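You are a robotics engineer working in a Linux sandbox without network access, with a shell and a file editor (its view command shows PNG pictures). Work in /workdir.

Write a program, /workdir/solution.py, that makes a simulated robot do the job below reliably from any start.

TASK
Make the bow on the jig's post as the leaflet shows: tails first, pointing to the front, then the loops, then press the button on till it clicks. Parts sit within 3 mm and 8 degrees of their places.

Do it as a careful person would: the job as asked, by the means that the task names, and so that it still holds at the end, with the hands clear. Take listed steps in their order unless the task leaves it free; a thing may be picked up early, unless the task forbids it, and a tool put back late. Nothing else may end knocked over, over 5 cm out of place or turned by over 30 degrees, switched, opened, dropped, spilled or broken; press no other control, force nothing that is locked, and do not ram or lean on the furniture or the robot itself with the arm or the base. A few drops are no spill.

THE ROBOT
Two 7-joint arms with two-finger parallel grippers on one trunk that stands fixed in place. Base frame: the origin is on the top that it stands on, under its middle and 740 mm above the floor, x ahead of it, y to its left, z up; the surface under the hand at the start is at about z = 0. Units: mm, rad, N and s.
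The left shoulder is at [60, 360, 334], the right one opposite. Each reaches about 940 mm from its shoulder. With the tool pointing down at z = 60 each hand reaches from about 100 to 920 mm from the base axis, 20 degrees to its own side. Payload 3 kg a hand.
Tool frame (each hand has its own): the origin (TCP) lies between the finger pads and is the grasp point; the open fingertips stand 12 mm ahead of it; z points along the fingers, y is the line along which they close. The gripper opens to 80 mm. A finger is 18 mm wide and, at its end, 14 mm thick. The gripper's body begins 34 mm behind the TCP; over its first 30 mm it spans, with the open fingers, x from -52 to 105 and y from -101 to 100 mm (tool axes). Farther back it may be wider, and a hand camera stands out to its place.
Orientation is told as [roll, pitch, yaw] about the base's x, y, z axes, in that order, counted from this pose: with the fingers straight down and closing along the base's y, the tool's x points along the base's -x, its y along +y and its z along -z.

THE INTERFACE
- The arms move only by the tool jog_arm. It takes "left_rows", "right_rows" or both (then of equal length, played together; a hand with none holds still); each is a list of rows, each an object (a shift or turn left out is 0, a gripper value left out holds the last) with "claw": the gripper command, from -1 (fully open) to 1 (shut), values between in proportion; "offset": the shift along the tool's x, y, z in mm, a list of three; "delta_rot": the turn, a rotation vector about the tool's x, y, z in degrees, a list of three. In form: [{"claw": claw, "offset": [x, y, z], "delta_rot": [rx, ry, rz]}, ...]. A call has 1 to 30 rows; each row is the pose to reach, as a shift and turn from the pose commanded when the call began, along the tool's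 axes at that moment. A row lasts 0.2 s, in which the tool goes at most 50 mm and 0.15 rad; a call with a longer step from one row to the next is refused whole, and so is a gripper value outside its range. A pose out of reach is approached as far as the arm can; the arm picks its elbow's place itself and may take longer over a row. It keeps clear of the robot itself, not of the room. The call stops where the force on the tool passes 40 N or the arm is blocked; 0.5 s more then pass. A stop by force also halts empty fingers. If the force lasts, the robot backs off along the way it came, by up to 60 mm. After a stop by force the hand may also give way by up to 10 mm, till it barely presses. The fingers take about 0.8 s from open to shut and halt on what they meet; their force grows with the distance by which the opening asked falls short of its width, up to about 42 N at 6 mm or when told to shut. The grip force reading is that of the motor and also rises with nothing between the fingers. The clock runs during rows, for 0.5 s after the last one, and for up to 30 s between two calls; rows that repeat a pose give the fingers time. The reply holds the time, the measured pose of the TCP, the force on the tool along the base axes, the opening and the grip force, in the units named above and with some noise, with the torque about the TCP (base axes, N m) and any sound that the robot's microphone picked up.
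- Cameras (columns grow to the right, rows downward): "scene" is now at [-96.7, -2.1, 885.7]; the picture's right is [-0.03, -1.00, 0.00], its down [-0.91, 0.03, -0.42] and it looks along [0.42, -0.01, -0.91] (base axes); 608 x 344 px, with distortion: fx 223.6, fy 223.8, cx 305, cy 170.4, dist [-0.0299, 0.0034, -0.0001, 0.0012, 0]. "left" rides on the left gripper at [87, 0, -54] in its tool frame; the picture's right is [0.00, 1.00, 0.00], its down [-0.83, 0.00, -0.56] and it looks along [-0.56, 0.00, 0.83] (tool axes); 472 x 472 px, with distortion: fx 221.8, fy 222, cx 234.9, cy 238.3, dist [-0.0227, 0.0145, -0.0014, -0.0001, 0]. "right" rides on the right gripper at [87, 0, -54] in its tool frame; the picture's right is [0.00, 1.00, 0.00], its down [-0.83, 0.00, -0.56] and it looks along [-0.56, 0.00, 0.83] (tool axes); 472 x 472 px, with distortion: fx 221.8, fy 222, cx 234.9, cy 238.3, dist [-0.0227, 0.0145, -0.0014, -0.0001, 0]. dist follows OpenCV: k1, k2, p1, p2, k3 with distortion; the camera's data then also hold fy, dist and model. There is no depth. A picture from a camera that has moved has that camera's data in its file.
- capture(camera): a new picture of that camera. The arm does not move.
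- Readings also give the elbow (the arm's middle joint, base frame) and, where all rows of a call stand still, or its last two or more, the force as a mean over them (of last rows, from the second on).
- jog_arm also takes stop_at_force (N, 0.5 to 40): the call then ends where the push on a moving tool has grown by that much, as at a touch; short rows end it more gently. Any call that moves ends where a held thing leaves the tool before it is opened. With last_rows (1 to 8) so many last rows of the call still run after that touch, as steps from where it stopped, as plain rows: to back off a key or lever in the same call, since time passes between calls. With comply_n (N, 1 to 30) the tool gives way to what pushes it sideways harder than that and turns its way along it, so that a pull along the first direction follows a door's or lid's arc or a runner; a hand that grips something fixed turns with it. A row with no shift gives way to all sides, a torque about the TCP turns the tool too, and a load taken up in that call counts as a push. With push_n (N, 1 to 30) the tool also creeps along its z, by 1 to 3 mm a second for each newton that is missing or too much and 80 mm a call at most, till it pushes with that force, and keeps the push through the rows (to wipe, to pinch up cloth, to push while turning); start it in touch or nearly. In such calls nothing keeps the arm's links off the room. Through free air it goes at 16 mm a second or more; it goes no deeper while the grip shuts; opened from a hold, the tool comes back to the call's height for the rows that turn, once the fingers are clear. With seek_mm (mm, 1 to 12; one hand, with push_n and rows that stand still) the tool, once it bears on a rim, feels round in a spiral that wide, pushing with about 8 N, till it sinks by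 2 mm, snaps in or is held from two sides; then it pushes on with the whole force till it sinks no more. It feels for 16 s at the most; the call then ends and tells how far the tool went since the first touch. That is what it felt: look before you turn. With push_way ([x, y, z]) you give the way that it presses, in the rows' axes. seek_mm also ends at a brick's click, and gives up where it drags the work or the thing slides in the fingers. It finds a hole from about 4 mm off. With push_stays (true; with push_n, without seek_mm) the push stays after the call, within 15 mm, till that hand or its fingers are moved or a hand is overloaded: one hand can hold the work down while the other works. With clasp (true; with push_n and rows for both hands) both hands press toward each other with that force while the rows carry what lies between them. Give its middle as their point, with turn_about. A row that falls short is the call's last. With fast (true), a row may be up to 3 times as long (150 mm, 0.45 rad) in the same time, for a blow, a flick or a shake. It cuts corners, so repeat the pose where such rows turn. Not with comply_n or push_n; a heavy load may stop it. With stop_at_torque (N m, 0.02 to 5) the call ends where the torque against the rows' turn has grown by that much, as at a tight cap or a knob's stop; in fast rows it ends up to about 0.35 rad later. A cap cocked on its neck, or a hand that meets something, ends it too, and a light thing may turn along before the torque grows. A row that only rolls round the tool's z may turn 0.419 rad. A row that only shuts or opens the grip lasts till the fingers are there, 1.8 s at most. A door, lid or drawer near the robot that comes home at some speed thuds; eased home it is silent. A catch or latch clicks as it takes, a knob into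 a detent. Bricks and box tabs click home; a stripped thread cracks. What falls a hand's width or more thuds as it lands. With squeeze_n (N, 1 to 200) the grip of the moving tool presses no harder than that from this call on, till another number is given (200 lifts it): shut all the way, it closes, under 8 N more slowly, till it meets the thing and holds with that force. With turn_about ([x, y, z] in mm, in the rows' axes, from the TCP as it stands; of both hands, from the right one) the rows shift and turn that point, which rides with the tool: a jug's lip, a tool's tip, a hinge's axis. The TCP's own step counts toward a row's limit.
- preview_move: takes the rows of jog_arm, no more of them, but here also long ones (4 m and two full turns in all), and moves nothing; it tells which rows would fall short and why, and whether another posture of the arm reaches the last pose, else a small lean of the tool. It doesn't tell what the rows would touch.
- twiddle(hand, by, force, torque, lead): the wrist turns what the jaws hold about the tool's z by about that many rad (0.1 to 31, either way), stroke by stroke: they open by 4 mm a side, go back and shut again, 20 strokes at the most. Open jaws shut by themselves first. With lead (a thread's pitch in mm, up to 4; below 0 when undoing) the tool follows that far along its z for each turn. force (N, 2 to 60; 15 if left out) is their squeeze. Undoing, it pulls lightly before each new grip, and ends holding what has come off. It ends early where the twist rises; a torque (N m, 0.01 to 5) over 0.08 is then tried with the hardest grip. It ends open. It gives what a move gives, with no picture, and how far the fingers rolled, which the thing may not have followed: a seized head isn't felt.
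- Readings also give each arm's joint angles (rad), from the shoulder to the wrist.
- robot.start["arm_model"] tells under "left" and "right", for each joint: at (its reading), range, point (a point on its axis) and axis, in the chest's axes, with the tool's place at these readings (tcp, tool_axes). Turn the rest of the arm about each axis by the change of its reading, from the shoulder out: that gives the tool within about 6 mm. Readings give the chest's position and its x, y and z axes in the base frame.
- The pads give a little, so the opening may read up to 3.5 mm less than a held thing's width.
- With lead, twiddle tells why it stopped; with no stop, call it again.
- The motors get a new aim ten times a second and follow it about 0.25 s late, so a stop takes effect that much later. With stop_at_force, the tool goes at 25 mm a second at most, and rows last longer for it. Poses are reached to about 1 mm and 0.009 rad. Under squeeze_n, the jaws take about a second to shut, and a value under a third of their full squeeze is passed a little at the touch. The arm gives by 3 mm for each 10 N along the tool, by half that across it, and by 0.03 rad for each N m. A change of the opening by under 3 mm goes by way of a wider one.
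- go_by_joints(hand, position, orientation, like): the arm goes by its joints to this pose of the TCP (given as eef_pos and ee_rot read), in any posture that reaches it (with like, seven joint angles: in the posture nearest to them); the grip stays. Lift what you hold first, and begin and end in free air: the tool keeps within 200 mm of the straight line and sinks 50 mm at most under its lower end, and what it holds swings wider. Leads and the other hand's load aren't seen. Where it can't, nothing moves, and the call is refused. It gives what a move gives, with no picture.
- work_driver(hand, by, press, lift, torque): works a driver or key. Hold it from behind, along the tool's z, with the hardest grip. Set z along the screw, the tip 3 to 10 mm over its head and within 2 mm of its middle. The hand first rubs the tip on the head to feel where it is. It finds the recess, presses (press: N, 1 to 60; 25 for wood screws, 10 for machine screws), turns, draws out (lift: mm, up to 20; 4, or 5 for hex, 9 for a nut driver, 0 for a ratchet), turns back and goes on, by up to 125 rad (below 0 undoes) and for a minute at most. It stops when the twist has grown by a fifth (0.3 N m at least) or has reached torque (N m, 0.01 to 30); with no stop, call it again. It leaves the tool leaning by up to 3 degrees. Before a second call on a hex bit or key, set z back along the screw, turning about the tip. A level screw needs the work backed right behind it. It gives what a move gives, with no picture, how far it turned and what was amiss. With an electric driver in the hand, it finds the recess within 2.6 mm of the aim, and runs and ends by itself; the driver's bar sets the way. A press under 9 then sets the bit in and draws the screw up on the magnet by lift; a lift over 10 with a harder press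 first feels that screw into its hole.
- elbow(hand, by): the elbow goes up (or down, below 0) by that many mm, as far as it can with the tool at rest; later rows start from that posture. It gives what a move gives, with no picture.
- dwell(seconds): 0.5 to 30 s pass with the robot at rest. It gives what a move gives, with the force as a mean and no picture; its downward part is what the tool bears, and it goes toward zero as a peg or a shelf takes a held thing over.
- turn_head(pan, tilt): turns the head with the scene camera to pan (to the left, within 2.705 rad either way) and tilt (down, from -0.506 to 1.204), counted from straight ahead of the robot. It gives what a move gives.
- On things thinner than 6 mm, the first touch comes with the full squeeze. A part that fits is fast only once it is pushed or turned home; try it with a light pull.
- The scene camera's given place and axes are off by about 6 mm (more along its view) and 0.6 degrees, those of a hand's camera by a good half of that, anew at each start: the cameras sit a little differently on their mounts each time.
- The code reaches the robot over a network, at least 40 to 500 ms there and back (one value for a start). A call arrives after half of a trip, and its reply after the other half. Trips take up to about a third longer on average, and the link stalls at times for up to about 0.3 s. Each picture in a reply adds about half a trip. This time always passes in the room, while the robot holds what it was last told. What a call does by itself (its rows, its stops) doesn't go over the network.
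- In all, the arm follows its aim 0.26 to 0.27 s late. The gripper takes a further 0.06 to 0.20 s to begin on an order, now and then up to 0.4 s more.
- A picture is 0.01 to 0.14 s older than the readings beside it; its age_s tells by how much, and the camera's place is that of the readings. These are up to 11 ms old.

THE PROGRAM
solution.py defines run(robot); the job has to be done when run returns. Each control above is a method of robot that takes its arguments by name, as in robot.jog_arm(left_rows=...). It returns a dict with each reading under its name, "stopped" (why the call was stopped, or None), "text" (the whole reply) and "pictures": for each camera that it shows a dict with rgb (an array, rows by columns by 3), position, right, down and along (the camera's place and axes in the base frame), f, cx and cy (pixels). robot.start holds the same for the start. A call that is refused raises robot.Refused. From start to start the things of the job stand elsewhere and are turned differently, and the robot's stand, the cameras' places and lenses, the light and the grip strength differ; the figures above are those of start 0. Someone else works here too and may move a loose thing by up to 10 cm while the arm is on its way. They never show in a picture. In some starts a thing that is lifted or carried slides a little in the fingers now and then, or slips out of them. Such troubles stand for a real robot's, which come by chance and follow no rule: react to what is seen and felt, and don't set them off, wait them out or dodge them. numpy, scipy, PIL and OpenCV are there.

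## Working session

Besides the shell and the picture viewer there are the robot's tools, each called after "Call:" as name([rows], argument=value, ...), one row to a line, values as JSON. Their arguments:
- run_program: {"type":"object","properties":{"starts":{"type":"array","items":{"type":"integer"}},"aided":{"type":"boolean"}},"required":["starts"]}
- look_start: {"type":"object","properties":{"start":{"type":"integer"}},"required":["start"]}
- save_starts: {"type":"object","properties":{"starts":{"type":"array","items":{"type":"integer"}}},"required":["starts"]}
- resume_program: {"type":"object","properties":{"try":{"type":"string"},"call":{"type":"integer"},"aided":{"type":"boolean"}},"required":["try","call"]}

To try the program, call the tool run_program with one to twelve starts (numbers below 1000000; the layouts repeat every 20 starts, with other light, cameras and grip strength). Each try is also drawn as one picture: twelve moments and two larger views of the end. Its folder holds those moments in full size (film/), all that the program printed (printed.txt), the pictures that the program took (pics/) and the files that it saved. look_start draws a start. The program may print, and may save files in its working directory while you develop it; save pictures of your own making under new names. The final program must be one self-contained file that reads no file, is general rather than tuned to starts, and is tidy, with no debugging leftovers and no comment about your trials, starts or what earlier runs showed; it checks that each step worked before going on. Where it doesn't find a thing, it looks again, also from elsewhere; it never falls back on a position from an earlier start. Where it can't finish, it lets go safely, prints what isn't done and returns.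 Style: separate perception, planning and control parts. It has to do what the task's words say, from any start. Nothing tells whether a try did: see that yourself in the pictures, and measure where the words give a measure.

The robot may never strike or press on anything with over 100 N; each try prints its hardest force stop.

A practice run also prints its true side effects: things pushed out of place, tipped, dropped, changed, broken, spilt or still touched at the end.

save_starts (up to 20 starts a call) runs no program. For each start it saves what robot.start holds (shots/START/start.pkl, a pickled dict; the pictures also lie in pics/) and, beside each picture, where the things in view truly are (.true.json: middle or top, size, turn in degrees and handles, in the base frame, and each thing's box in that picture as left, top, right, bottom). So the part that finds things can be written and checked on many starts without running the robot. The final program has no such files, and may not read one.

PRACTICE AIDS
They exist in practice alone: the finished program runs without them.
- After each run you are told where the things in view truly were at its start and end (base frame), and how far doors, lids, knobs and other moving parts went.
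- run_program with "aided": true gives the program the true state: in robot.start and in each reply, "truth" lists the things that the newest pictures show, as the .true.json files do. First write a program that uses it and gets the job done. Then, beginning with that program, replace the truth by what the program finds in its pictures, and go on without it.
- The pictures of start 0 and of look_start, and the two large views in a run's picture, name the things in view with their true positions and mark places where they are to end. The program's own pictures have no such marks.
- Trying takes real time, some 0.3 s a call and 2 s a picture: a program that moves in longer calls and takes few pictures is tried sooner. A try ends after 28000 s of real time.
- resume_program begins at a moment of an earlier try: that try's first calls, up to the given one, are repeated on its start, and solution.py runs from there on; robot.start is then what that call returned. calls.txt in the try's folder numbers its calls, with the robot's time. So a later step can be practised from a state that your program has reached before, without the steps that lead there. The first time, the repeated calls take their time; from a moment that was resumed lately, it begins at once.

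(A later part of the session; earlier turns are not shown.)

```bash
cd /workdir/dev/src; cat c_plan.py
```

```text
# ======================================================================================
# Planning
# ======================================================================================

HOVER = 55.0            # height above a grasp from which the hand looks and goes down
POST_GAP = 9.0          # gap between the post's top and a part held over it
TRAVEL_FLOOR = 52.0     # whatever travels stays above any part that lies on the table
BASE_GUARD = 106.0      # the robot keeps its hands this far from the arms' base axes
UPPER_ARM, FOREARM, WRIST_OFFSET, FOREARM_KINK = 326.6, 392.8, 88.0, 0.2117
FOREARM_BALLS = np.vstack([grid([-76, -25, 25, 76], [0]), grid([-62, 62], [70, 140]), grid([-30, 30], [210])])
BALL = np.array([unit(way) for way in grid(*[(-1, 0, 1)] * 3) if way.any() and way[2] < 1])
EASY_COST, HARD_COST = 45.0, 75.0
ROBOT_COLUMNS = [Column(SHOULDERS["left"], 80, 2000), Column(SHOULDERS["right"], 80, 2000),
                 Column(np.zeros(3), 60, 2000)]


@dataclass(frozen=True)
class Grasp:
    """A way to hold a part: on its hub, or across one of its bands to shift it.

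    A grasp of no width is the shut fingers set beside the hub, to slide the part along.
    """

    twist: float            # the hand's yaw less the part's heading
    lean: float
    anchor: tuple           # the point between the fingertips, in the part's frame
    width: float
    cost: float

    @property
    def on_hub(self):
        return self.anchor[:2] == (0, 0)

    @property
    def opening(self):
        return self.width + 14 if self.width else 0.0

    @property
    def release(self):
        return self.width + 7

    def pose(self, side, part):
        """The hand's pose when it holds the part so; the pads' lowest edge is at the anchor."""
        offset = 6 * float(np.clip(self.lean / 30, -1, 1))
        rise = (9 - abs(offset)) * math.sin(math.radians(abs(self.lean)))
        local = Pose.putting(np.array([-offset, 0, 12]), np.add(self.anchor, (0, 0, rise)), self.twist, self.lean)
        if any(part.tilt):
            return wound(side, Pose.from_axes(part.to_world(local.tcp), part.axes @ local.axes))
        return wound(side, Pose(part.to_world(local.tcp), part.heading + self.twist, self.lean))


@dataclass(frozen=True, eq=False)
class Hold:
    """A part in the hand, as it lay when the hand was in that pose."""

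    side: str
    pose: Pose
    part: Part

    @property
    def load(self):
        return self.pose.to_tool(self.part.underside())

    def carried_to(self, pose):
        """The part when the hand is in that pose, and holds it upright."""
        axes = pose.axes @ self.pose.axes.T @ self.part.axes
        return Part(self.part.kind, pose.to_world(self.pose.to_tool(self.part.base)), heading_of(axes[:, 0]))

    def pose_for(self, goal):
        turn = goal.axes @ self.part.axes.T
        return wound(self.side, Pose.from_axes(goal.base + turn @ (self.pose.tcp - self.part.base), turn @ self.pose.axes))


@dataclass(frozen=True, eq=False)
class Plan:
    """Take the part with this hand and grasp, and bring it to the goal."""

    side: str
    grasp: Grasp
    part: Part
    goal: Part
    onto_post: bool
    cost: float


@lru_cache(maxsize=None)
def grasps_for(kind):
    """Every grasp worth trying. Leaning lets the palm pass the post and shows the eyelet."""
    if kind is BUTTON:
        return [Grasp(twist, lean, (0, 0, 11), 24, 0.3 * abs(lean - 15))
                for twist in (0, 180) for lean in (-15, 0, 15, 30)]
    best_lean = 40 if kind is TAILS else 25
    grasps = [Grasp(flip + turn, lean, (0, 0, 2), 22, 0.5 * abs(turn) + 0.5 * abs(lean - best_lean))
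              for flip in (0, 180) for turn in (0, 10, -10, 20, -20, 30, -30, 45, -45)
              for lean in (-12, 0, 10, 18, 25, 30, 35, 40, 45)]
    for band, flip, lean in itertools.product(kind.bands, (0, 180), (0, 25, 35, 45)):
        x, y, _ = about_z(band) @ (0.74 * kind.reach, 0, 0)
        grasps.append(Grasp(band + flip, lean, (x, y, 2), 2 * kind.half_width, 45 + 0.2 * lean))
    return grasps


class Posture:
    """How an arm stands when its hand is in that pose and its elbow is up."""

    def __init__(self, side, pose):
        tool, arm = pose.axes, pose.wrist - SHOULDERS[side]
        self.fingers, self.forearm = tool[:, 2], unit(at_height(arm, 0))
        for _ in range(3):
            self.offset = unit(self.forearm - (self.forearm @ self.fingers) * self.fingers)
            joint = arm - WRIST_OFFSET * self.offset
            self.stretch, outwards = math.hypot(*joint), unit(at_height(joint, 0))
            cosine = (FOREARM ** 2 + self.stretch ** 2 - UPPER_ARM ** 2) / (2 * FOREARM * self.stretch)
            pitch = math.asin(joint[2] / self.stretch) - math.acos(min(1.0, cosine)) - FOREARM_KINK
            self.forearm = at_height(outwards * math.cos(pitch), math.sin(pitch))
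        below = at_height(outwards * math.sin(pitch), -math.cos(pitch))
        self.joint = SHOULDERS[side] + joint
        self.bend = math.degrees(math.atan2(self.fingers @ below, self.fingers @ self.forearm))
        rough = pose.yaw - heading_of(arm)
        exact = -heading_of((-self.offset @ tool[:, 0], self.offset @ tool[:, 1]))
        self.turn = rough + wrap(exact - rough) + 45 * SIDES[side]

    @property
    def awkwardness(self):
        """Grows as the arm nears the end of a joint's range."""
        stretch, turn = self.stretch, abs(self.turn)
        return (0.3 * max(0, stretch - 610) + 0.5 * max(0, 255 - stretch) + 1.0 * max(0, 225 - stretch)
                + 1.2 * max(0, 15 - self.bend) + 0.03 * turn + 0.8 * max(0, turn - 130))

    @property
    def points(self):
        """Points on the wrist's housing and the forearm, which may bulge to either side."""
        sideways = np.cross(self.fingers, self.offset)
        centres = self.joint + FOREARM_BALLS @ np.array([sideways, -self.forearm])
        return (centres[:, None] + 56 * BALL).reshape(-1, 3)


def wound(side, pose):
    """The same pose, with the yaw that the wrist reaches without passing its stop."""
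    turn = Posture(side, pose).turn
    return replace(pose, yaw=pose.yaw + wrap(turn) - turn)


def base_distance(points):
    return min(flat_distance(points, shoulder).min() for shoulder in SHOULDERS.values())


def strain(side, pose):
    """How hard the pose is for that arm; infinite where it is out of reach."""
    posture = Posture(side, pose)
    if not 170 < posture.stretch < 712 or posture.bend < -25 or abs(posture.turn) > 168:
        return math.inf
    gap = base_distance(pose.to_world(hand_points(OPEN, 30))) - BASE_GUARD
    return posture.awkwardness + 0.8 * max(0, 15 - gap) if gap > 0 else math.inf


def lift_needed(points, obstacles, floor):
    """How far the points must rise to be clear; obstacles are (top function, margin, headroom)."""
    top = np.full(points.shape[:-1], floor)
    for top_of, margin, headroom in obstacles:
        top = np.maximum(top, top_of(points, margin) + headroom)
    return (top - points[..., 2]).max(-1)


def arm_fits(world, side, pose):
    """Whether the wrist and the hand's body keep well clear of the leaflet and the bow."""
    hand = hand_points(OPEN, 18)
    points = np.vstack([Posture(side, pose).points, pose.to_world(hand[hand[:, 2] < -100])])
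    obstacles = [(thing.top, 14, 8) for thing in (world.leaflet, world.post, *world.stacked.values())]
    return lift_needed(points, obstacles, 45.0) <= 0


def hand_fits(world, side, grasp, part):
    """Whether the open hand can come down round a part that lies loose."""
    pose = grasp.pose(side, part)
    obstacles = [(thing.top, 7, 4) for thing in (world.leaflet, world.post, *world.others(part.kind))]
    obstacles += [(world.board.top, 5, 1), (part.bands_top, 0.5, 0.5)]
    return arm_fits(world, side, pose) and all(
        lift_needed(pose.to_world(hand_points(opening, 6)), obstacles, 1.0) <= 0
        for opening in ((grasp.opening, grasp.width) if grasp.on_hub else (grasp.opening,)))


def drop_onto_seat(world, side, grasp, goal):
    """How far above its seat the hand has to let the part go."""
    pose = grasp.pose(side, goal)
    if not arm_fits(world, side, pose):
        return math.inf
    obstacles = [(world.post.top, 2.5, 2), (world.leaflet.top, 7, 4)]
    obstacles += [(other.top, 0.5, 0) for other in world.stacked.values() if other.kind is not goal.kind]
    return max(0.0, lift_needed(pose.to_world(hand_points(grasp.release, 6)), obstacles, 0.0))


def ways_to_pick(world, part):
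    """Each (cost, side, grasp, part) with which a hand can take the part from where it lies."""
    turned = [part] if part.kind.bands else [replace(part, heading=h) for h in range(0, 180, 15)]
    for side, lying, grasp in itertools.product(SIDES, turned, grasps_for(part.kind)):
        crossing = max(0.0, (world.post.centre[1] - part.base[1]) * SIDES[side])
        cost = grasp.cost + strain(side, grasp.pose(side, lying)) + 0.1 * crossing
        if cost < math.inf:
            yield cost, side, grasp, lying


class Planner:
    """Finds the plans for one kind of part, best first."""

    def __init__(self, world, kind):
        self.world, self.kind = world, kind
        self.seatings = {}

    def ways_to_seat(self, side, grasp):
        """Each (cost, goal) with which a part held in that grasp can be put on the post."""
        if (side, grasp) not in self.seatings:
            kind, ways = self.kind, []
            usable = grasp.on_hub and (kind is not TAILS or abs(grasp.twist) < 90)
            longest_drop = 2.0 if kind in (TAILS, BUTTON) else 13.0
            for turn in ((0,) if kind is TAILS else (0, 180)) if usable else ():
                goal = self.world.seated(kind, turn)
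                cost = strain(side, grasp.pose(side, goal))
                drop = drop_onto_seat(self.world, side, grasp, goal) if cost < math.inf else math.inf
                if drop <= longest_drop:
                    ways.append((cost + 1.5 * drop, self.world.seated(kind, turn, drop)))
            self.seatings[side, grasp] = ways
        return self.seatings[side, grasp]

    def direct_plans(self, part, dearest=math.inf):
        plans = []
        for cost, side, grasp, lying in ways_to_pick(self.world, part):
            for extra, goal in self.ways_to_seat(side, grasp):
                swing = abs(grasp.pose(side, goal).yaw - grasp.pose(side, lying).yaw)
                plans.append(Plan(side, grasp, lying, goal, True, cost + extra + 0.04 * swing))
        for plan in sorted(plans, key=lambda plan: plan.cost):
            if plan.cost <= dearest and hand_fits(self.world, plan.side, plan.grasp, plan.part):
                yield plan

    def is_free(self, spot, margin):
        """Whether the part could lie there: on the table among the other things, touching none."""
        world, others = self.world, self.world.others(self.kind)
        landmarks = [world.loose[self.kind].base, *SHOULDERS.values(), *(other.base for other in others),
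                     *world.leaflet.to_world(grid([0], [-Leaflet.HALF_WIDTH, Leaflet.HALF_WIDTH], [0]))]
        table = cv2.convexHull(np.float32(landmarks)[:, :2].copy())
        if cv2.pointPolygonTest(table, (spot.base[0], spot.base[1]), True) < -50:
            return False
        obstacles = [(thing.top, margin, 0) for thing in (world.leaflet, world.board, *ROBOT_COLUMNS, *others)]
        return lift_needed(spot.underside(), obstacles, 0.0) <= 0

    def is_handy(self, spot):
        return next(self.direct_plans(spot, EASY_COST), None) is not None

    def free_spots(self, part):
        """Places near the part where it could be put down, the nearest first."""
        shifts = grid(span(-240, 240, 40), span(-240, 240, 40), np.arange(-180, 180, 30) if self.kind.bands else [0])
        for x, y, turn in sorted(shifts, key=lambda shift: math.hypot(*shift[:2]) + 0.4 * abs(shift[2])):
            spot = Part(self.kind, at_height(part.base + (x, y, 0), 0.0), part.heading + turn)
            if base_distance(spot.base) > 220 and self.is_free(spot, 18):
                yield spot

    def shifting_plans(self, part, on_hub):
        """Plans that put the part down where it is easy to take for the post."""
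        picks = [(cost, side, grasp, lying) for cost, side, grasp, lying in ways_to_pick(self.world, part)
                 if grasp.on_hub == on_hub and hand_fits(self.world, side, grasp, lying)]
        picks = sorted(picks, key=lambda way: way[0])[:40]
        for spot in filter(self.is_handy, itertools.islice(self.free_spots(part), 150 if picks else 0)):
            plans = [Plan(side, grasp, lying, goal, False, cost + strain(side, grasp.pose(side, goal)))
                     for cost, side, grasp, lying in picks
                     for goal in [replace(spot, heading=spot.heading + lying.heading - part.heading)]]
            plans = (plan for plan in sorted(plans, key=lambda plan: plan.cost) if plan.cost < HARD_COST + 30
                     and hand_fits(self.world, plan.side, plan.grasp, plan.goal))
            yield from itertools.islice(plans, 2)

    def sliding_plans(self, part):
        """Plans that slide a part out of a corner, with the shut fingers on its hub."""
        for distance in (40, 60, 80) if self.kind.bands else ():
            plans = []
            for way, (flip, lean), side in itertools.product(range(0, 360, 15), ((180, -15), (0, 15)), SIDES):
                x, y, _ = about_z(way) @ (-HUB_RADIUS - 16, 0, 0)
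                grasp = Grasp(way + flip, lean, (x, y, 3), 0, 0)
                goal = replace(part, base=part.to_world(about_z(way) @ (distance, 0, 0)))
                cost = sum(strain(side, grasp.pose(side, place)) for place in (part, goal))
                plans.append(Plan(side, grasp, part, goal, False, cost + 20 * abs(math.cos(math.radians(way)))))
            for plan in sorted((plan for plan in plans if plan.cost < math.inf), key=lambda plan: plan.cost):
                places = [replace(part, base=base) for base in np.linspace(part.base, plan.goal.base, 5)]
                if (all(self.is_free(place, 8) for place in places[1:])
                        and all(hand_fits(self.world, plan.side, plan.grasp, place) for place in places)
                        and self.is_handy(plan.goal)):
                    yield plan

    def plans(self, part):
        return itertools.chain(itertools.islice(self.direct_plans(part, HARD_COST), 12),
                               itertools.islice(self.shifting_plans(part, True), 10),
                               itertools.islice(self.shifting_plans(part, False), 10),
                               itertools.islice(self.sliding_plans(part), 10),
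                               itertools.islice(self.direct_plans(part), 24))


class Router:
    """Finds paths from start to goal, up and over whatever is in the way."""

    SHARES = np.linspace(0, 1, 21)
    DETOURS = [np.zeros(3)] + [about_z(way) @ (size, 0, 0) for size in (60, 140) for way in range(0, 360, 45)]
    TURNING_PHASES = ((0, 1), (0, 0.6), (0.4, 1), (0.3, 0.7))

    def __init__(self, world, side, start, goal, load=None):
        self.side, self.start, self.goal, self.load = side, start, goal, load
        self.hand = hand_points(OPEN, 18)
        self.obstacles = [(thing.top, 14, 12) for thing in (world.post, *world.stacked.values()) if thing]
        self.obstacles += [(world.leaflet.top, 24, 15)] if world.leaflet else []
        self.guard = min(BASE_GUARD + 10, *(base_distance(pose.to_world(self.hand)) for pose in (start, goal)))

    def paths(self):
        """The paths, best first; each is worked out only when its least possible cost comes up."""
        ends = [Posture(self.side, pose).awkwardness for pose in (self.start, self.goal)]
        least = max(self.start.tcp[2], self.goal.tcp[2]) + max(ends)
        straight = self.start.tcp[:2] + self.SHARES[:, None] * (self.goal.tcp - self.start.tcp)[:2]
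        queue = []
        for detour, phase, upright in itertools.product(self.DETOURS, self.TURNING_PHASES, (False, True)):
            way = straight + np.sin(np.pi * self.SHARES)[:, None] * detour[:2]
            cost = (0.25 * np.linalg.norm(np.diff(way, axis=0), axis=1).sum() + 10 * (1 - phase[1] + phase[0])
                    + upright * (5 if self.load is None else 40))
            heapq.heappush(queue, (cost + least, len(queue), (way, phase, upright), None))
        while queue:
            cost, rank, shape, path = heapq.heappop(queue)
            if path is None:
                extra, path = self.lay_out(*shape)
                heapq.heappush(queue, (cost - least + extra, rank, shape, path))
            else:
                yield path

    def choices(self):
        """A few good paths that differ from each other."""
        return itertools.islice(self.paths(), 0, 15, 3)

    def lay_out(self, way, phase, upright):
        """The poses along that way over the table, and what their height and posture cost."""
        turned = np.interp(self.SHARES, phase, (0, 1))
        leaning = np.interp(self.SHARES, (0, 0.25, 0.75, 1), (1, not upright, not upright, 1))
        poses = [Pose(at_height(place, 0), pose.yaw, pose.lean * share, pose.roll) for place, share, pose
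                 in zip(way, leaning, (self.start.towards(self.goal, share) for share in turned))]
        points = np.array([pose.to_world(self.hand) for pose in poses])
        cost = 20 * max(0, self.guard - 1 - base_distance(points))
        need = lift_needed(points, self.obstacles, TRAVEL_FLOOR)
        if self.load is not None:
            points = np.array([pose.to_world(self.load) for pose in poses])
            cost += 20 * max(0, *(column.radius + 15 - flat_distance(points, column.centre).min()
                                  for column in ROBOT_COLUMNS))
            need = np.maximum(need, lift_needed(points, self.obstacles, TRAVEL_FLOOR))
        height = max(self.start.tcp[2], self.goal.tcp[2])
        points = np.array([Posture(self.side, pose.shifted(z=height)).points - (0, 0, height) for pose in poses])
        need = np.maximum(need, lift_needed(points, self.obstacles, TRAVEL_FLOOR))
        need = np.max([need, np.r_[need[1:], 0], np.r_[0, need[:-1]]], axis=0)
        need[0], need[-1] = max(need[0], self.start.tcp[2]), max(need[-1], self.goal.tcp[2])
        heights = np.minimum(np.maximum.accumulate(need), np.maximum.accumulate(need[::-1])[::-1])
        heights = np.max(heights - 400 * np.abs(self.SHARES - self.SHARES[:, None]), axis=1)
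        path = [pose.shifted(z=z) for pose, z in zip(poses, heights)] + [self.goal]
        cost += heights.max() + max(Posture(self.side, pose).awkwardness for pose in (self.start, *path[1::2]))
        return cost, path


def over_goal(world, plan):
    """The pose from which the hand goes straight down to the plan's goal."""
    pose = plan.grasp.pose(plan.side, plan.goal)
    return pose.shifted(z=POST_TOP + POST_GAP - plan.goal.base[2] if plan.onto_post else HOVER)


def errands(world, plan):
    """Ways to carry out a plan from the pose over the part, for asking whether the arm can."""
    grip = plan.grasp.pose(plan.side, plan.part)
    hover, over = grip.shifted(z=HOVER), over_goal(world, plan)
    for carry in Router(world, plan.side, hover, over, grip.to_tool(plan.part.underside())).choices():
        yield [hover, grip, hover, *carry, plan.grasp.pose(plan.side, plan.goal)]


def turning_grasps(world, part):
    """Each (side, grasp) with which a hand can turn a part that is on the post, the best first."""
    ends, ways = (part, replace(part, heading=part.heading + world.turn_needed(part))), []
    for side, grasp in itertools.product(SIDES, grasps_for(part.kind)):
        cost = grasp.cost + max(strain(side, grasp.pose(side, end)) for end in ends)
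        if grasp.on_hub and cost < math.inf and (part.kind is not TAILS or abs(grasp.twist) < 90):
            short = max(drop_onto_seat(world, side, replace(grasp, width=grasp.width + 7), end) for end in ends)
            if short < 5:
                ways.append((cost + 4 * short, side, replace(grasp, anchor=(0, 0, grasp.anchor[2] + short))))
    return [way[1:] for way in sorted(ways, key=lambda way: way[0])]


def lookout(side, place, height, yaw=0.0, lean=24.0):
    """A pose from which the hand's camera looks nearly straight down on that place."""
    return wound(side, Pose(at_height(place, height) + about_z(yaw) @ (0.17 * height, 0, 0), yaw, lean))


def lookouts(world, place, height):
    """Each (side, pose) from which a hand can look down on that place, the easiest first."""
    ways = [(strain(side, pose) + 0.1 * abs(yaw) + 0.4 * (24 - lean) + 0.1 * max(0, -place[1] * SIDES[side]), side, pose)
            for side, yaw, lean in itertools.product(SIDES, range(-150, 181, 30), (24, 10))
            for pose in [lookout(side, place, height, yaw, lean)] if is_clear(world, side, pose)]
    return [way[1:] for way in sorted(ways, key=lambda way: way[0]) if way[0] < math.inf]


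def is_clear(world, side, pose):
    obstacles = [(thing.top, 20, 15) for thing in (world.leaflet, world.post, *world.stacked.values())]
    return arm_fits(world, side, pose) and lift_needed(pose.to_world(hand_points(OPEN, 18)), obstacles, TRAVEL_FLOOR) <= 0


def post_lookouts(world, side):
    """Two poses, a quarter turn apart, with the post's tip close before the hand's camera."""
    place = at_height(world.post.centre, POST_TOP + 35)
    pairs = [[wound(side, Pose(place, yaw + turn, 10.0)) for turn in (-45, 45)] for yaw in range(-90, 91, 15)]
    return min(pairs, key=lambda pair: sum(strain(side, pose) + 1000 * (not arm_fits(world, side, pose)) for pose in pair))


def parking(world, side, busy_y):
    """A pose out of the way of the other arm, which works at that y and on its own side of it."""
    sign, shoulder, middle = SIDES[side], SHOULDERS[side], world.board.centre[1]
    sideways = np.clip(sign * (np.clip(busy_y, middle - 300, middle + 300) - shoulder[1]) + 400, -80, 310)
    heading = sign * math.degrees(math.asin(sideways / 380))
    return Pose(at_height(shoulder + about_z(heading) @ (380, 0, 0), 340.0), heading, 0.0)
```

```bash
cd /workdir/dev/src; cat d_control.py e_task0.py
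```

```text
# ======================================================================================
# Control
# ======================================================================================

CALL_BUDGET = 1500
HUB_SQUEEZE, BUTTON_SQUEEZE = 25, 200


class GiveUp(Exception):
    """The job can't be finished; the message tells why."""


class Link:
    """The connection to the robot; it keeps the latest readings."""

    def __init__(self, robot):
        self.robot, self.readings, self.calls_left = robot, robot.start, CALL_BUDGET

    def ask(self, control, **arguments):
        self.calls_left -= 1
        if self.calls_left < 0:
            raise GiveUp("it took too many moves")
        return getattr(self.robot, control)(**arguments)

    def act(self, control, **arguments):
        self.readings = self.ask(control, **arguments)
        return self.readings

    def picture(self, camera):
        return self.ask("capture", camera=camera)["pictures"][camera]


class Arm:
    """Moves of one arm, given as poses in the base frame."""

    def __init__(self, link, side):
        self.link, self.side = link, side
        self.yaw = wound(side, Pose(self.tcp, math.degrees(self.reading("ee_rot")[2]), 0.0)).yaw
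        self.camera = Camera(CAMERA_MOUNT)
        self.heard = ""

    def reading(self, name):
        return self.link.readings[f"{self.side}_{name}"]

    @property
    def tcp(self):
        return np.array(self.reading("eef_pos"), float)

    @property
    def axes(self):
        return Rotation.from_euler("xyz", self.reading("ee_rot")).as_matrix() @ FINGERS_DOWN

    @property
    def opening(self):
        return self.reading("grip_width")

    @property
    def pose(self):
        roll, lean, yaw = np.degrees(self.reading("ee_rot"))
        return Pose(self.tcp, self.yaw + wrap(yaw - self.yaw), lean, roll)

    @property
    def holds(self):
        return 10 < self.opening < OPEN - 15

    def view(self, picture=None):
        return View(picture or self.link.picture(self.side), self.camera, self.tcp, self.axes, self.opening)

    def rows(self, poses):
        """The poses as rows; a turn goes on past half a circle the way it began."""
        rows, last = [], np.zeros(3)
        for pose in poses:
            turn = Rotation.from_matrix(self.axes.T @ pose.axes).as_rotvec(degrees=True)
            other_way = turn * (1 - 360 / max(np.linalg.norm(turn), 1e-6))
            last = min(turn, other_way, key=lambda way: np.linalg.norm(way - last))
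            rows.append({"offset": ((pose.tcp - self.tcp) @ self.axes).tolist(), "delta_rot": last.tolist()})
        return rows

    def jog(self, rows, **options):
        """Play the rows; returns why they were stopped, or None."""
        reply = self.link.act("jog_arm", **{f"{self.side}_rows": rows}, **options)
        self.heard += "".join(line for line in reply["text"].splitlines() if line.startswith("heard"))
        return reply["stopped"]

    def can_follow(self, poses):
        reply = self.link.ask("preview_move", **{f"{self.side}_rows": self.rows(poses)})
        return f"{self.side} hand would fall short" not in reply

    def follow(self, poses, step=42.0, opening=None, **options):
        """Go through the poses; returns whether the hand got to the last one."""
        steps = self.even_steps([self.pose, *poses], step)
        for first in range(0, len(steps), 22):
            chunk = steps[first:first + 22]
            rows = self.rows(chunk)
            if opening is not None:
                rows[0]["claw"] = self.claw(opening)
            stopped = self.jog(rows + rows[-1:], **options)
            self.yaw = min(chunk, key=lambda pose: self.distance_to(pose, 2.0)).yaw
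            if stopped or self.distance_to(chunk[-1], 1.5) > 6:
                return False
        return True

    def distance_to(self, pose, mm_per_degree):
        turn = math.degrees(Rotation.from_matrix(self.axes.T @ pose.axes).magnitude())
        return np.linalg.norm(pose.tcp - self.tcp) + mm_per_degree * turn

    @staticmethod
    def even_steps(poses, step):
        """Poses along the path that are near enough to each other for one row each."""
        lengths = [max(np.linalg.norm(b.tcp - a.tcp) / step, math.hypot(b.yaw - a.yaw, b.lean - a.lean, b.roll - a.roll) / 7.4)
                   for a, b in zip(poses, poses[1:])]
        marks = np.r_[0, np.cumsum(np.maximum(lengths, 1e-6))]
        steps = []
        for mark in np.linspace(0, marks[-1], math.ceil(marks[-1]) + 1)[1:]:
            leg = min(np.searchsorted(marks, mark), len(poses) - 1) - 1
            steps.append(poses[leg].towards(poses[leg + 1], (mark - marks[leg]) / (marks[leg + 1] - marks[leg])))
        return steps

    def settle(self, pose):
        """Go to a near pose, and correct what is left over."""
        for _ in range(3):
            if not self.follow([pose], step=20):
                return False
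            if self.distance_to(pose, 0.5) < 0.6:
                break
        return True

    def feel_down(self, pose, force, step=4.0, **options):
        """Go down to the pose till something is touched; returns how far above it the hand ended."""
        self.follow([pose], step=step, stop_at_force=force, **options)
        return self.tcp[2] - pose.tcp[2]

    def rise(self, height):
        return self.follow([self.pose.shifted(z=height)], step=20)

    @staticmethod
    def claw(opening):
        return float(np.clip(1 - 2 * opening / OPEN, -1, 1))

    def open(self, opening):
        self.jog([{"claw": self.claw(opening)}])

    def shut(self, force):
        self.jog([{"claw": 1.0}], squeeze_n=force)

    def raise_elbow(self):
        """Undo the sideways swing that the elbow takes on near the arm's base."""
        self.link.act("elbow", hand=self.side, by=300)


class Pilot:
    """Takes the arms across the table, clear of each other and of what is known to be there."""

    def __init__(self, robot, world):
        self.link, self.world = Link(robot), world
        self.arms = {side: Arm(self.link, side) for side in SIDES}

    def go(self, arm, pose, load=None):
        """Returns whether the hand got there, with its load if it has one; an empty hand opens."""
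        for attempt in range(3):
            if load is not None and not arm.holds:
                return False
            if attempt:
                arm.raise_elbow()
            path = next(filter(arm.can_follow, Router(self.world, arm.side, arm.pose, pose, load).choices()), None)
            if path and arm.follow(path, opening=OPEN if load is None else None):
                return load is None or arm.holds
            if attempt and not path:
                break
        return False

    def park(self, arm, busy_y):
        pose = parking(self.world, arm.side, busy_y)
        if arm.distance_to(pose, 1) > 40:
            self.go(arm, pose)
            if abs(arm.reading("joint angles")[2]) > 0.5:
                arm.raise_elbow()

    def free_arm(self, side, *places):
        """That arm, with the other one out of its way to these places."""
        other = next(arm for arm in self.arms.values() if arm.side != side)
        self.park(other, SIDES[other.side] * max(SIDES[other.side] * place[1] for place in places))
        return self.arms[side]


import pickle, time
LOG = []
import builtins
OUT = open('trace.txt', 'w')
def print(*a): builtins.print(*a, file=OUT, flush=True)
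def say(*a): builtins.print(*a); print(*a)
NAMES = {"banded ribbon tails": TAILS, "snowflake ribbon loops": SNOWFLAKE, "red striped ribbon loops": STRIPED,
         "dotted ribbon loops": DOTTED, "small lime ribbon loops": LIME, "red bow button": BUTTON}
class Spy:
    def __init__(s, robot):
        s.r = robot; s.start = robot.start; s.Refused = robot.Refused; s.T = {}; s.last = robot.start; s.tag = ''; s.note(robot.start)
        for c, p in robot.start['pictures'].items(): LOG.append(dict(tag='start', cam=c, pic=p, read={k: v for k, v in s.last.items() if k not in ('pictures',)}, truth=dict(s.T)))
    def note(s, r):
        for t in r.get('truth', []): s.T[t['name']] = t
    def __getattr__(s, name):
        def f(**k):
            r = getattr(s.r, name)(**k); s.note(r)
            if 'left_eef_pos' in r: s.last = r
            if name == 'capture':
                LOG.append(dict(tag=s.tag, cam=k['camera'], pic=r['pictures'][k['camera']], read={k: v for k, v in s.last.items() if k not in ('pictures', 'arm_model')}, truth={t['name']: t for t in r.get('truth', [])}, seen=dict(s.T)))
            if name == 'preview_move' and 'every row' not in r['text']: print('      preview:', r['text'].replace('\n', ' ').split('(row')[-1][:120])
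            if name != 'preview_move' and r.get('stopped') and 'as much as was asked' not in r['stopped']: print('      STOP', r['stopped'][:150])
            if 'heard' in r['text']: print('      ', [l for l in r['text'].splitlines() if 'heard' in l])
            return r
        return f
    def part(s, kind):
        t = [s.T.get(n) for n, k in NAMES.items() if k is kind][0]
        if t is None: return None
        h = t['yaw'] + (90 if kind is TAILS else 0)
        p = at_height(t['centre'], t['centre'][2] - t['size'][2] / 2) + (about_z(h) @ (56, 0, 0) if kind is TAILS else 0)
        if p[2] < 3: p[2] = 0
        return Part(kind, p, h)
    def show(s, kind):
        t = [s.T.get(n) for n, k in NAMES.items() if k is kind][0]; p = s.part(kind)
        return f"{np.round(p.base,1)} h {p.heading} tilt {t['tilt']} z {t['foot_top_z']}"

class Job:
    def __init__(self, robot):
        self.spy = robot
        self.link = Link(robot); self.world = World()
        self.arms = {side: Arm(self.link, side) for side in SIDES}
    def snap(self, side, tag):
        self.spy.tag = tag; self.link.picture(side)
    def go(self, arm, pose, load=None, opening=None):
        for attempt in range(3):
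            path = next(filter(arm.can_follow, Router(self.world, arm.side, arm.pose, pose, load).choices()), None)
            if path and arm.follow(path, opening=opening): return True
            if load is not None and arm.opening < 12 or 'left the tool' in str(self.link.readings['stopped']): return False
            print('   go failed', 'no path' if path is None else 'on the way', arm.side, arm.tcp, np.round([arm.pose.yaw, arm.pose.lean]), 'wanted', np.round([*pose.tcp, pose.yaw, pose.lean]), arm.reading('joint angles'))
            self.link.act("elbow", hand=arm.side, by=300); print('    elbow ->', arm.reading('joint angles'))
            if path is None and attempt: break
        return False
    def park(self, arm, y):
        pose = parking(arm.side, y)
        if arm.distance_to(pose, 1) > 40:
            if not self.go(arm, pose, opening=OPEN): print('   park failed')
            q = arm.reading('joint angles'); arm.raise_elbow()
            if abs(q[2]) > .5: print('   elbow', q, '->', arm.reading('joint angles'))
    def survey(self):
        w, T = self.world, self.spy.T
        for side, arm in self.arms.items():
            arm.follow([Pose(at_height(arm.tcp, 340), arm.pose.yaw, 0)])
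        for side, arm in self.arms.items():
            arm.follow([parking(side, 200 * SIDES[side])])
        self.snap('scene', 'clear')
        p = at_height(T['green bow back']['centre'], 0)
        w.post = Column(p, POST_RADIUS, POST_TOP); w.board = Board(p - (25, 0, 0), 0)
        t = T['bow leaflet']; w.leaflet = Leaflet(at_height(t['centre'], 0) - about_z(t['yaw'] + 90) @ (96, 0, 0), t['yaw'] + 90)
        for side, arm in self.arms.items():
            arm.follow([Pose(at_height(arm.tcp, 340), arm.pose.yaw, 0), lookout(side, p + (20, 290 * SIDES[side], 0))])
        for side in SIDES: self.snap(side, 'survey')
        self.snap('scene', 'survey')
        for k in RECIPE: w.loose[k] = self.spy.part(k)
        for side, other in (('right', 'left'), ('left', 'right')):
            arm = self.arms[side]; self.park(self.arms[other], p[1])
            for turn in (-45, 45):
                self.go(arm, wound(side, Pose(at_height(p, 122), turn - 30 * SIDES[side], 10))); self.snap(side, 'post')
    def approach(self, kind, tried):
        w = self.world; part = w.loose[kind]; t = time.process_time()
        for plan in Planner(w, kind).plans(part):
            arm = self.arms[plan.side]; other = self.arms['left' if plan.side == 'right' else 'right']
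            g = plan.grasp; hover = g.pose(arm.side, plan.part).shifted(z=HOVER)
            if (plan.side, g, plan.onto_post) in tried: continue
            ys = (w.post.centre[1], part.base[1])
            self.park(other, min(ys) if plan.side == 'left' else max(ys))
            print(f'   plan {plan.side} twist {g.twist} lean {g.lean} anchor {np.round(g.anchor)} post {plan.onto_post} goal {np.round(plan.goal.base,1)} {plan.goal.heading:.0f} cost {plan.cost:.0f} cpu {time.process_time()-t:.1f}')
            if not self.go(arm, hover, opening=OPEN): tried.add((plan.side, g, plan.onto_post)); continue
            self.snap(arm.side, 'hover ' + kind.name)
            seen = w.loose[kind] = self.spy.part(kind)
            if np.linalg.norm(seen.base - part.base) > 8 or (kind.bands and abs(wrap(seen.heading - part.heading)) > 5): print('   MOVED'); return None
            if not g.width or any(map(arm.can_follow, errands(w, plan))): return plan
        raise GiveUp('no plan')
    def add(self, kind):
        w = self.world; tried = set()
        for attempt in range(8):
            part = w.loose[kind]; print(kind.name, np.round(part.base), part.heading)
            plan = self.approach(kind, tried)
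            if plan is None: continue
            arm = self.arms[plan.side]; g = plan.grasp; seen = w.loose[kind]
            part = seen if kind.bands else replace(seen, heading=plan.part.heading)
            grip = g.pose(arm.side, part)
            arm.follow([grip.shifted(z=30)], step=10, opening=g.opening); arm.settle(grip.shifted(z=22))
            left = arm.feel_down(grip, 4)
            print(f'   down: {left:.1f} above', np.round(arm.tcp - grip.tcp, 1), arm.reading('joint angles'))
            if not g.width:
                arm.follow([grip.shifted(*(plan.goal.base - plan.part.base) * 1.12)], step=4, stop_at_force=8); print('   pushed', arm.tcp, self.spy.show(kind))
                arm.follow([arm.pose.shifted(*(plan.goal.base - plan.part.base) * -.1)]); arm.rise(HOVER); self.snap(arm.side, 'put ' + kind.name); w.loose[kind] = self.spy.part(kind); continue
            arm.shut(BUTTON_SQUEEZE if kind is BUTTON else HUB_SQUEEZE); self.snap(arm.side, 'shut ' + kind.name)
            print('   shut', arm.opening, self.spy.show(kind))
            if abs(arm.opening - g.width) > 5:
                arm.open(g.opening); arm.rise(HOVER); w.loose[kind] = self.spy.part(kind); continue
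            now = self.spy.part(kind); held = arm.pose; hub = held.to_tool(now.base)
            twist = g.twist - (wrap(now.heading - part.heading) + part.heading + g.twist - held.yaw + 180) % 360 + 180 if kind.bands else g.twist
            load = held.to_tool(now.underside())
            aim = lambda: wound(arm.side, Pose.putting(hub, plan.goal.base, plan.goal.heading + twist, held.lean))
            lift = POST_TOP + POST_GAP - plan.goal.base[2] if plan.onto_post else HOVER
            arm.rise(HOVER)
            ok = arm.opening > g.width - 6 and self.go(arm, aim().shifted(z=lift), load)
            self.snap(arm.side, 'over ' + kind.name); print('   over', arm.opening, self.spy.show(kind), 'slid', np.round(arm.pose.to_tool(self.spy.part(kind).base) - hub, 1), arm.reading('joint angles'))
            if arm.opening < g.width - 6:
                at = arm.tcp; print('   LOST'); self.go(arm, lookout(arm.side, self.spy.part(kind).base, 250), opening=OPEN); self.snap(arm.side, 'lost ' + kind.name); print('   ', self.spy.show(kind))
                say('SLIP', kind.name[:5], 'at', np.round(at), '->', self.spy.show(kind))
                self.go(arm, wound(arm.side, Pose(at_height(self.spy.part(kind).base, 190), 50 * SIDES[arm.side] * -1, 20))); self.snap(arm.side, 'lost2 ' + kind.name)
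                w.loose[kind] = self.spy.part(kind)
                if [self.spy.T[n]['tilt'] for n, k in NAMES.items() if k is kind][0] > 25: raise GiveUp('fallen over')
                if w.loose[kind].base[2] > 0: raise GiveUp('askew')
                continue
            if not ok: raise GiveUp('carry failed')
            if plan.onto_post:
                h2 = arm.pose.to_tool(self.spy.part(kind).base)
                if np.linalg.norm(h2 - hub) > 2: hub = h2; print('   SLID')
                hub = hub * (1, 0, 1)
                arm.settle(aim().shifted(z=lift - 3))
                left = arm.feel_down(aim(), 3.5 if kind is BUTTON else 6, 3)
                print(f'   on post: {left:.1f} above', self.spy.show(kind))
                if left > 4:
                    left = arm.feel_down(aim(), 10, 2, comply_n=2); print(f'   comply: {left:.1f} above', self.spy.show(kind))
                if kind is BUTTON:
                    for f in (12, 20):
                        if 'snap' in arm.heard: break
                        print('   press', arm.feel_down(arm.pose.shifted(z=-8), f, 1.5), self.spy.show(kind))
            else:
                print('   put down', arm.feel_down(aim().shifted(z=-1), 4))
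            arm.open(g.release); arm.follow([arm.pose.shifted(z=max(20, 105 - plan.goal.base[2]) if plan.onto_post else HOVER)], step=8)
            arm.follow([arm.pose.shifted(z=15)], opening=OPEN)
            self.snap(arm.side, ('seated ' if plan.onto_post else 'put ') + kind.name); print('   released', self.spy.show(kind))
            if plan.onto_post:
                w.stacked[kind] = w.seated(kind); del w.loose[kind]
                if abs(arm.reading('joint angles')[2]) > 1.5: self.park(arm, w.post.centre[1])
                return
            w.loose[kind] = self.spy.part(kind)
        raise GiveUp('attempts')

def run(robot):
    spy = Spy(robot); job = Job(spy)
    try:
        job.survey()
        for kind in RECIPE: job.add(kind)
        say('DONE', [int(wrap(spy.part(k).heading - k.heading, k.period)) for k in RECIPE[:5]])
    except GiveUp as e:
        say('GAVE UP', e)
    finally:
        pickle.dump(LOG, open('log.pkl', 'wb'))
```

```bash
cd /workdir/dev; ls; cat data.py; echo ------; cat plantest.py; echo -----; cat tr.sh; echo ----; cat logsheet.py; ls ../runs | tail -30; df -h /workdir | tail -1
```

```text
ba.py
base.py
cams.pkl
data.py
e1.py
e10.py
e11.py
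e12.py
e13.py
e14.py
e2.py
e3.py
e4.py
e5.py
e6.py
e7.py
e8.py
e9.py
learn.py
learn2.py
learn3.py
logsheet.py
m1.py
mont.py
mount0.pkl
mounts.pkl
plantest.py
pr.sh
rect.py
src
src_aided
tr.sh
vis.py
import pickle, glob, sys, re, time, json
SRC='/workdir/dev/src/'
for f in ('a_model.py','b_perception.py','c_plan.py'):
    try: exec(compile(open(SRC+f).read(),f,'exec'))
    except FileNotFoundError: pass
NAMES = {"banded ribbon tails": TAILS, "snowflake ribbon loops": SNOWFLAKE, "red striped ribbon loops": STRIPED,
         "dotted ribbon loops": DOTTED, "small lime ribbon loops": LIME, "red bow button": BUTTON}
def logs(pat='02[01]_*'):
    for f in sorted(glob.glob(f'/workdir/runs/{pat}/log.pkl')):
        L=pickle.load(open(f,'rb'))
        if len(L)>6: yield f.split('/')[-2],L
def truth(e,kind):
    T=e['truth']; t=[T.get(n) for n,k in NAMES.items() if k is kind][0]
    if t is None: return None
    h=t['yaw']+(90 if kind is TAILS else 0)
    p=at_height(t['centre'],t['centre'][2]-t['size'][2]/2)+(about_z(h)@(56,0,0) if kind is TAILS else 0)
    if p[2]<3: p[2]=0
    return Part(kind,p,h)
def tilt(e,kind): return [e['truth'].get(n) for n,k in NAMES.items() if k is kind][0]['tilt']
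def kind_of(e): return next((k for k in RECIPE if e['tag'].endswith(k.name)),None)
def pose_of(e):
    c=e['cam'];R=e['read']; _,lean,yaw=np.degrees(R[c+'_ee_rot']); return Pose(np.array(R[c+'_eef_pos']),yaw,lean)
def sheet(ims,cols,out='/tmp/a.png'):
    h=max(i.shape[0] for i in ims);w=max(i.shape[1] for i in ims)
    W=np.zeros((h*((len(ims)+cols-1)//cols),w*cols,3),np.uint8)
    for k,i in enumerate(ims):
        if i.ndim==2: i=np.dstack([i]*3)
        W[(k//cols)*h:(k//cols)*h+i.shape[0],(k%cols)*w:(k%cols)*w+i.shape[1]]=i
    cv2.imwrite(out,W[...,::-1])
np.set_printoptions(precision=2,suppress=True,linewidth=200)
def tool_of(e): return Rotation.from_euler('xyz',e['read'][e['cam']+'_ee_rot']).as_matrix()@FINGERS_DOWN

def view_of(e,cam):
    c=e['cam']
    if c=='scene': return View(e['pic'],cam)
    return View(e['pic'],cam,np.array(e['read'][c+'_eef_pos'],float),tool_of(e),e['read'][c+'_grip_width'])
def draw(im,uv,col=(0,255,255),sc=1,off=(0,0)):
    for p in uv.reshape(-1,2):
        if np.all(np.abs(p)<1900): cv2.circle(im,tuple(np.round(((p-off+.5)*sc-.5)*16).astype(int)),12,col,-1,cv2.LINE_AA,4)
import os
CAMS=pickle.load(open('/workdir/dev/cams.pkl','rb')) if os.path.exists('/workdir/dev/cams.pkl') else {}
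def cam_of(name,L,c):
    if (name,c) not in CAMS:
        cam=Camera(CAMERA_MOUNT); vs=[view_of(e,cam) for e in L if e['cam']==c and e['tag'] in('start','survey')][:2]
        CAMS[name,c]=(find_mount(vs) if c!='scene' else None,find_wood(vs[-1])); pickle.dump(CAMS,open('/workdir/dev/cams.pkl','wb'))
    return Camera(*CAMS[name,c])
def vw(name,L,e): return view_of(e,cam_of(name,L,e['cam']))
def rgb8(v,g=1): return np.clip((v.rgb-4)*g,0,255).astype(np.uint8)
def inkpic(m): return np.clip(m@np.array([[255,0,0],[0,220,0],[255,255,255],[60,90,255]]),0,255).astype(np.uint8)
def world_of(L):
    T=L[-1]['seen']; w=World(); p=at_height(T['green bow back']['centre'],0); w.board=Board(p,0); w.post=Column(p,POST_RADIUS,POST_TOP)
    t=[e for e in L if e['tag']=='survey'][-1]['seen']['bow leaflet']; w.leaflet=Leaflet(at_height(t['centre'],0)-about_z(t['yaw']+90)@(96,0,0),t['yaw']+90); return w
def err(p,t): return np.r_[p.base-t.base,wrap(p.heading-t.heading,p.kind.period)*bool(p.kind.bands)]
def staged(name,L):
    """yield (entry, world as known before it)"""
    w=world_of(L); rng=np.random.default_rng(0)
    for e in L:
        if e['tag']=='survey':
            for k in RECIPE:
                p=truth(e,k)
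                if p: w.loose[k]=replace(p,base=p.base+(*rng.normal(0,2,2),0),heading=p.heading+rng.normal())
    for e in L[:50]:
        k=kind_of(e)
        if k is None: continue
        yield e,w
        if e['tag'].startswith('seated'): w.stacked[k]=truth(e,k); del w.loose[k]
        if e['tag'].startswith(('hover','lost','put')):
            for k in w.loose:
                p=truth(e,k)
                if p and (np.linalg.norm(p.base-w.loose[k].base)>10 or abs(err(p,w.loose[k])[3])>5): w.loose[k]=p
------
import json,time,sys
NAMES = {"banded ribbon tails": TAILS, "snowflake ribbon loops": SNOWFLAKE, "red striped ribbon loops": STRIPED,
         "dotted ribbon loops": DOTTED, "small lime ribbon loops": LIME, "red bow button": BUTTON}
print(len(hand_points(36,6)),len(hand_points(80,18)),len(hand_points(80,30)))
for s in map(int,sys.argv[1:]):
    T={}
    for c in ['scene','left','right']:
        for t in json.load(open(f'/workdir/shots/{s}/pics/000_{c}.true.json'))['things']: T[t['name']]=t
    w=World();p = at_height(T['green bow back']['centre'], 0)
    w.post = Column(p, POST_RADIUS, POST_TOP); w.board = Board(p - (25, 0, 0), 0)
    t = T['bow leaflet']; w.leaflet = Leaflet(at_height(t['centre'], 0) - about_z(t['yaw'] + 90) @ (96, 0, 0), t['yaw'] + 90)
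    for n,k in NAMES.items():
        if n in T:
            t=T[n];h=t['yaw']+(90 if k is TAILS else 0)
            w.loose[k]=Part(k,at_height(t['centre'],0)+(about_z(h)@(56,0,0) if k is TAILS else 0),h)
    o=[]
    for k in RECIPE:
        if k in w.loose:
            t0=time.time();pl=next(Planner(w,k).plans(w.loose[k]),None);t1=time.time()
            if pl is None: o.append(k.name[:4]+' NONE')
            else:
                g=pl.grasp;P=next(errands(w,pl))
                o.append(f"{k.name[:3]} {pl.side[0]} {g.twist}/{g.lean}{'' if g.on_hub else 'B' if g.width else 'PUSH'} {'d%.0f'%(pl.goal.base[2]-k.seat) if pl.onto_post else 'SHIFT'+str(np.round(pl.goal.base-pl.part.base)[:2])+str(pl.goal.heading-pl.part.heading)} c{pl.cost:.0f} z{max(q.tcp[2] for q in P):.0f} t{t1-t0:.1f}+{time.time()-t1:.1f}")
            del w.loose[k]
        w.stacked[k]=w.seated(k)
    print(s,' | '.join(o))
-----
#!/bin/bash
# tr.sh run-folder [regex]
grep -E "${2:-^[a-z].*\[|plan|go failed|STOP|MOVED|SLID|park|LOST|DONE|GAVE}" runs/$1/trace.txt | sed -E 's/anchor \[0 0 2\] //; s/ cpu.*//; s/\(1 is at the shoulder\)//; s/; another posture.*//; s/goal \[[^]]*\]//; s/; the commanded.*//; s/stopped in //' | awk '/^[a-z]/{printf "\n%s", substr($0,1,38); next} {gsub(/ +/," "); printf " |%s", substr($0,1,170)}'; echo
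----
import sys,pickle,numpy as np,cv2
exec(open('/workdir/dev/vis.py').read())
out,cols,sc,pat=sys.argv[1],int(sys.argv[2]),float(sys.argv[3]),sys.argv[4]
import re
ims=[]
for r in sys.argv[5:]:
    for e in pickle.load(open(f'/workdir/runs/{r}/log.pkl','rb')):
        if re.search(pat,e['tag']+' '+e['cam']):
            im=cv2.resize(np.ascontiguousarray(e['pic']['rgb']),None,fx=sc,fy=sc,interpolation=cv2.INTER_AREA if sc<1 else cv2.INTER_CUBIC)
            cv2.putText(im,r[4:]+' '+e['tag'][:14]+' '+e['cam'][0],(2,12),0,.4,(0,255,255),1); ims.append(im)
sheet(ims,cols,out)
013_start0
014_start0
015_start0
016_start0
017_start0
017_start19
018_start0
019_start0
020_start20
020_start21
020_start22
020_start23
020_start24
020_start25
020_start26
020_start27
020_start28
020_start29
021_start30
021_start31
021_start32
021_start33
021_start34
021_start35
021_start36
021_start37
021_start38
021_start39
021_start43
021_start47
/dev/vda        252G  2.8G   79G   4% /
```

View /workdir/start0/pics/000_scene.png

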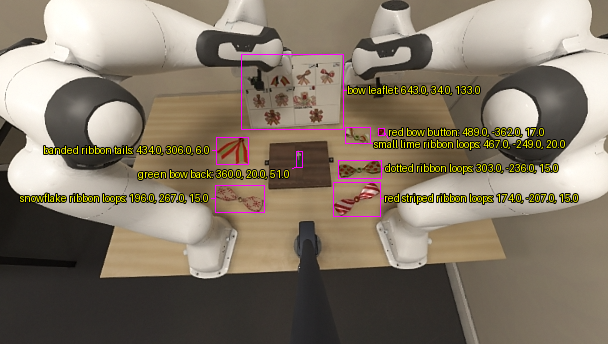

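```bash
cd /workdir; cat runs/02[01]_*/trace.txt | grep -E "down: " | awk '{print $2}' | sort -n | awk '{a[NR]=$1} END{print "down", a[1], a[int(NR/2)], a[NR-5],a[NR-4],a[NR-3],a[NR-2],a[NR-1], a[NR], NR}'; cat runs/02[01]_*/trace.txt | grep -E "on post|comply" | awk '{print $1,$2,$3}' | sort -k3 -n | tail -12 | tr '\n' ';'; echo; cat runs/02[01]_*/trace.txt | grep -E "   over" | grep -v "tilt 0" | cut -c1-130 | head -30; cat runs/02[01]_*/trace.txt | grep -E "press" | cut -c1-100 | head -8; cat runs/02[01]_*/printed.txt | grep SLIP | cut -c1-150
```

```text
down -1.9 0.0 0.8 1.0 1.1 1.2 1.9 2.1 72
on post: 1.4;on post: 1.5;on post: 1.5;on post: 1.5;on post: 1.5;on post: 9.6;on post: 21.6;on post: 22.6;on post: 39.1;on post: 57.4;on post: 57.7;on post: 58.0;
   over 22.4 [359. 119. 100.] h -90.0 tilt 1 z [100.0, 140.0] slid [ 0.2 -0.1 -0.1] [0.681, 0.607, 0.443, 1.808, -0.466, 1.23, -0.
   over 24.0 [358.  119.  101.5] h -53.0 tilt 1 z [101.0, 134.0] slid [ 0.6  0.1 -0.3] [0.595, 0.503, 0.48, 1.967, -0.417, 0.993, 
   over 22.3 [360. 323. 101.] h -90.0 tilt 1 z [101.0, 142.0] slid [-0.9 -0.3  0.1] [-0.559, -0.241, 0.878, 2.939, -0.473, 0.538, 
   over 20.9 [361.  20. 104.] h -120.0 tilt 1 z [104.0, 135.0] slid [ 0.4 -0.2  0.3] [-1.194, -0.995, 1.897, 1.967, 0.876, 1.569, 
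   over 22.0 [360.  21.  98.] h -179.0 tilt 1 z [98.0, 129.0] slid [0.2 0.8 0.7] [0.086, 0.475, 0.71, 2.176, 0.082, 0.981, 0.733]
   over 21.9 [492.2 616.   55. ] h 47.0 tilt 1 z [54.0, 68.0] slid [ 0.   0.3 -0.1] [-0.543, 0.546, -0.059, 1.986, 0.255, 1.115, 0
   over 22.3 [360. 319.  99.] h 60.0 tilt 1 z [98.0, 129.0] slid [-0.4 -0.  -0.7] [0.819, 0.792, 0.377, 1.634, -0.593, 0.487, -2.6
   over 22.1 [361. 322. 101.] h -90.0 tilt 1 z [101.0, 141.0] slid [ 0.3 -0.7 -0.3] [1.115, 0.777, 0.037, 1.539, 0.11, 0.637, -0.5
   over 21.2 [ 361. -280.  101.] h 0.0 tilt 2 z [98.0, 116.0] slid [ 0.9 -0.4 -1.5] [0.826, 0.908, 0.206, 1.311, 0.543, 1.216, 1.0
   over 22.2 [ 206. -598.   56.] h -100.0 tilt 1 z [56.0, 86.0] slid [ 0.1  0.3 -0.3] [-0.871, 0.044, -0.229, 2.841, 0.449, 0.667,
   over 22.2 [361.  21.  99.] h -91.0 tilt 1 z [99.0, 139.0] slid [ 0.9 -0.   0.2] [0.442, 0.417, 0.55, 2.147, -0.513, 1.084, -0.2
   over 22.2 [361. 319. 102.] h 60.0 tilt 1 z [101.0, 133.0] slid [ 0.  -0.2 -0.2] [0.579, 0.892, 0.682, 1.607, -0.939, 0.62, -2.4
   over 22.0 [359. 317. 102.] h -90.0 tilt 1 z [102.0, 142.0] slid [ 0.8 -0.3 -0.1] [0.108, -0.161, 0.175, 2.906, -0.695, 0.648, -
   over 23.8 [361.  321.  103.5] h -121.0 tilt 1 z [103.0, 137.0] slid [-0.5 -0.9 -0.8] [0.869, 0.768, 0.319, 1.585, -0.164, 0.59,
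   over 22.4 [359. 121. 101.] h -120.0 tilt 1 z [100.0, 132.0] slid [ 0.5 -0.7  0. ] [0.665, 0.632, 0.405, 1.747, -0.243, 1.267, 0
   over 24.3 [361.  121.  100.5] h -65.0 tilt 1 z [101.0, 134.0] slid [-0.8 -0.4 -0.2] [0.686, 0.494, 0.382, 1.957, -0.372, 0.995,
   over 22.3 [411. 420.  54.] h 0.0 tilt 1 z [53.0, 67.0] slid [-0.3  0.2 -0.1] [0.436, 0.168, -0.511, 2.702, 2.704, 0.255, 0.407]
   over 22.0 [360. 120.  99.] h 90.0 tilt 1 z [98.0, 139.0] slid [-0.2 -0.3 -1. ] [0.672, 0.625, 0.436, 1.78, -0.405, 1.248, -0.08
   press 6.5 [361.  121.   79.5] h -52.0 tilt 0 z [80.0, 113.0]
   press 6.599999999999994 [361.  321.   79.5] h -28.0 tilt 0 z [79.0, 113.0]
   press 6.799999999999997 [360.   21.   79.5] h -67.0 tilt 0 z [80.0, 113.0]
   press 6.6000000000000085 [360.  320.   79.5] h 109.0 tilt 0 z [79.0, 113.0]
   press 6.599999999999994 [360.  -79.   79.5] h 100.0 tilt 0 z [80.0, 113.0]
   press 6.799999999999997 [360.   20.   79.5] h 113.0 tilt 0 z [80.0, 113.0]
   press 6.599999999999994 [360.  320.   79.5] h -121.0 tilt 0 z [79.0, 113.0]
   press 6.8999999999999915 [360.  121.   79.5] h -64.0 tilt 1 z [80.0, 113.0]
SLIP snowf at [238. 509.  73.] -> [199. 567.   0.] h -108.0 tilt 0 z [0.0, 30.0]
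SLIP tails at [443.  89.  72.] -> [469.  146.1   0. ] h 248.0 tilt 0 z [0.0, 12.0]
SLIP tails at [480. 308.  71.] -> [481.2 308.8   0. ] h 24.0 tilt 0 z [0.0, 12.0]
```

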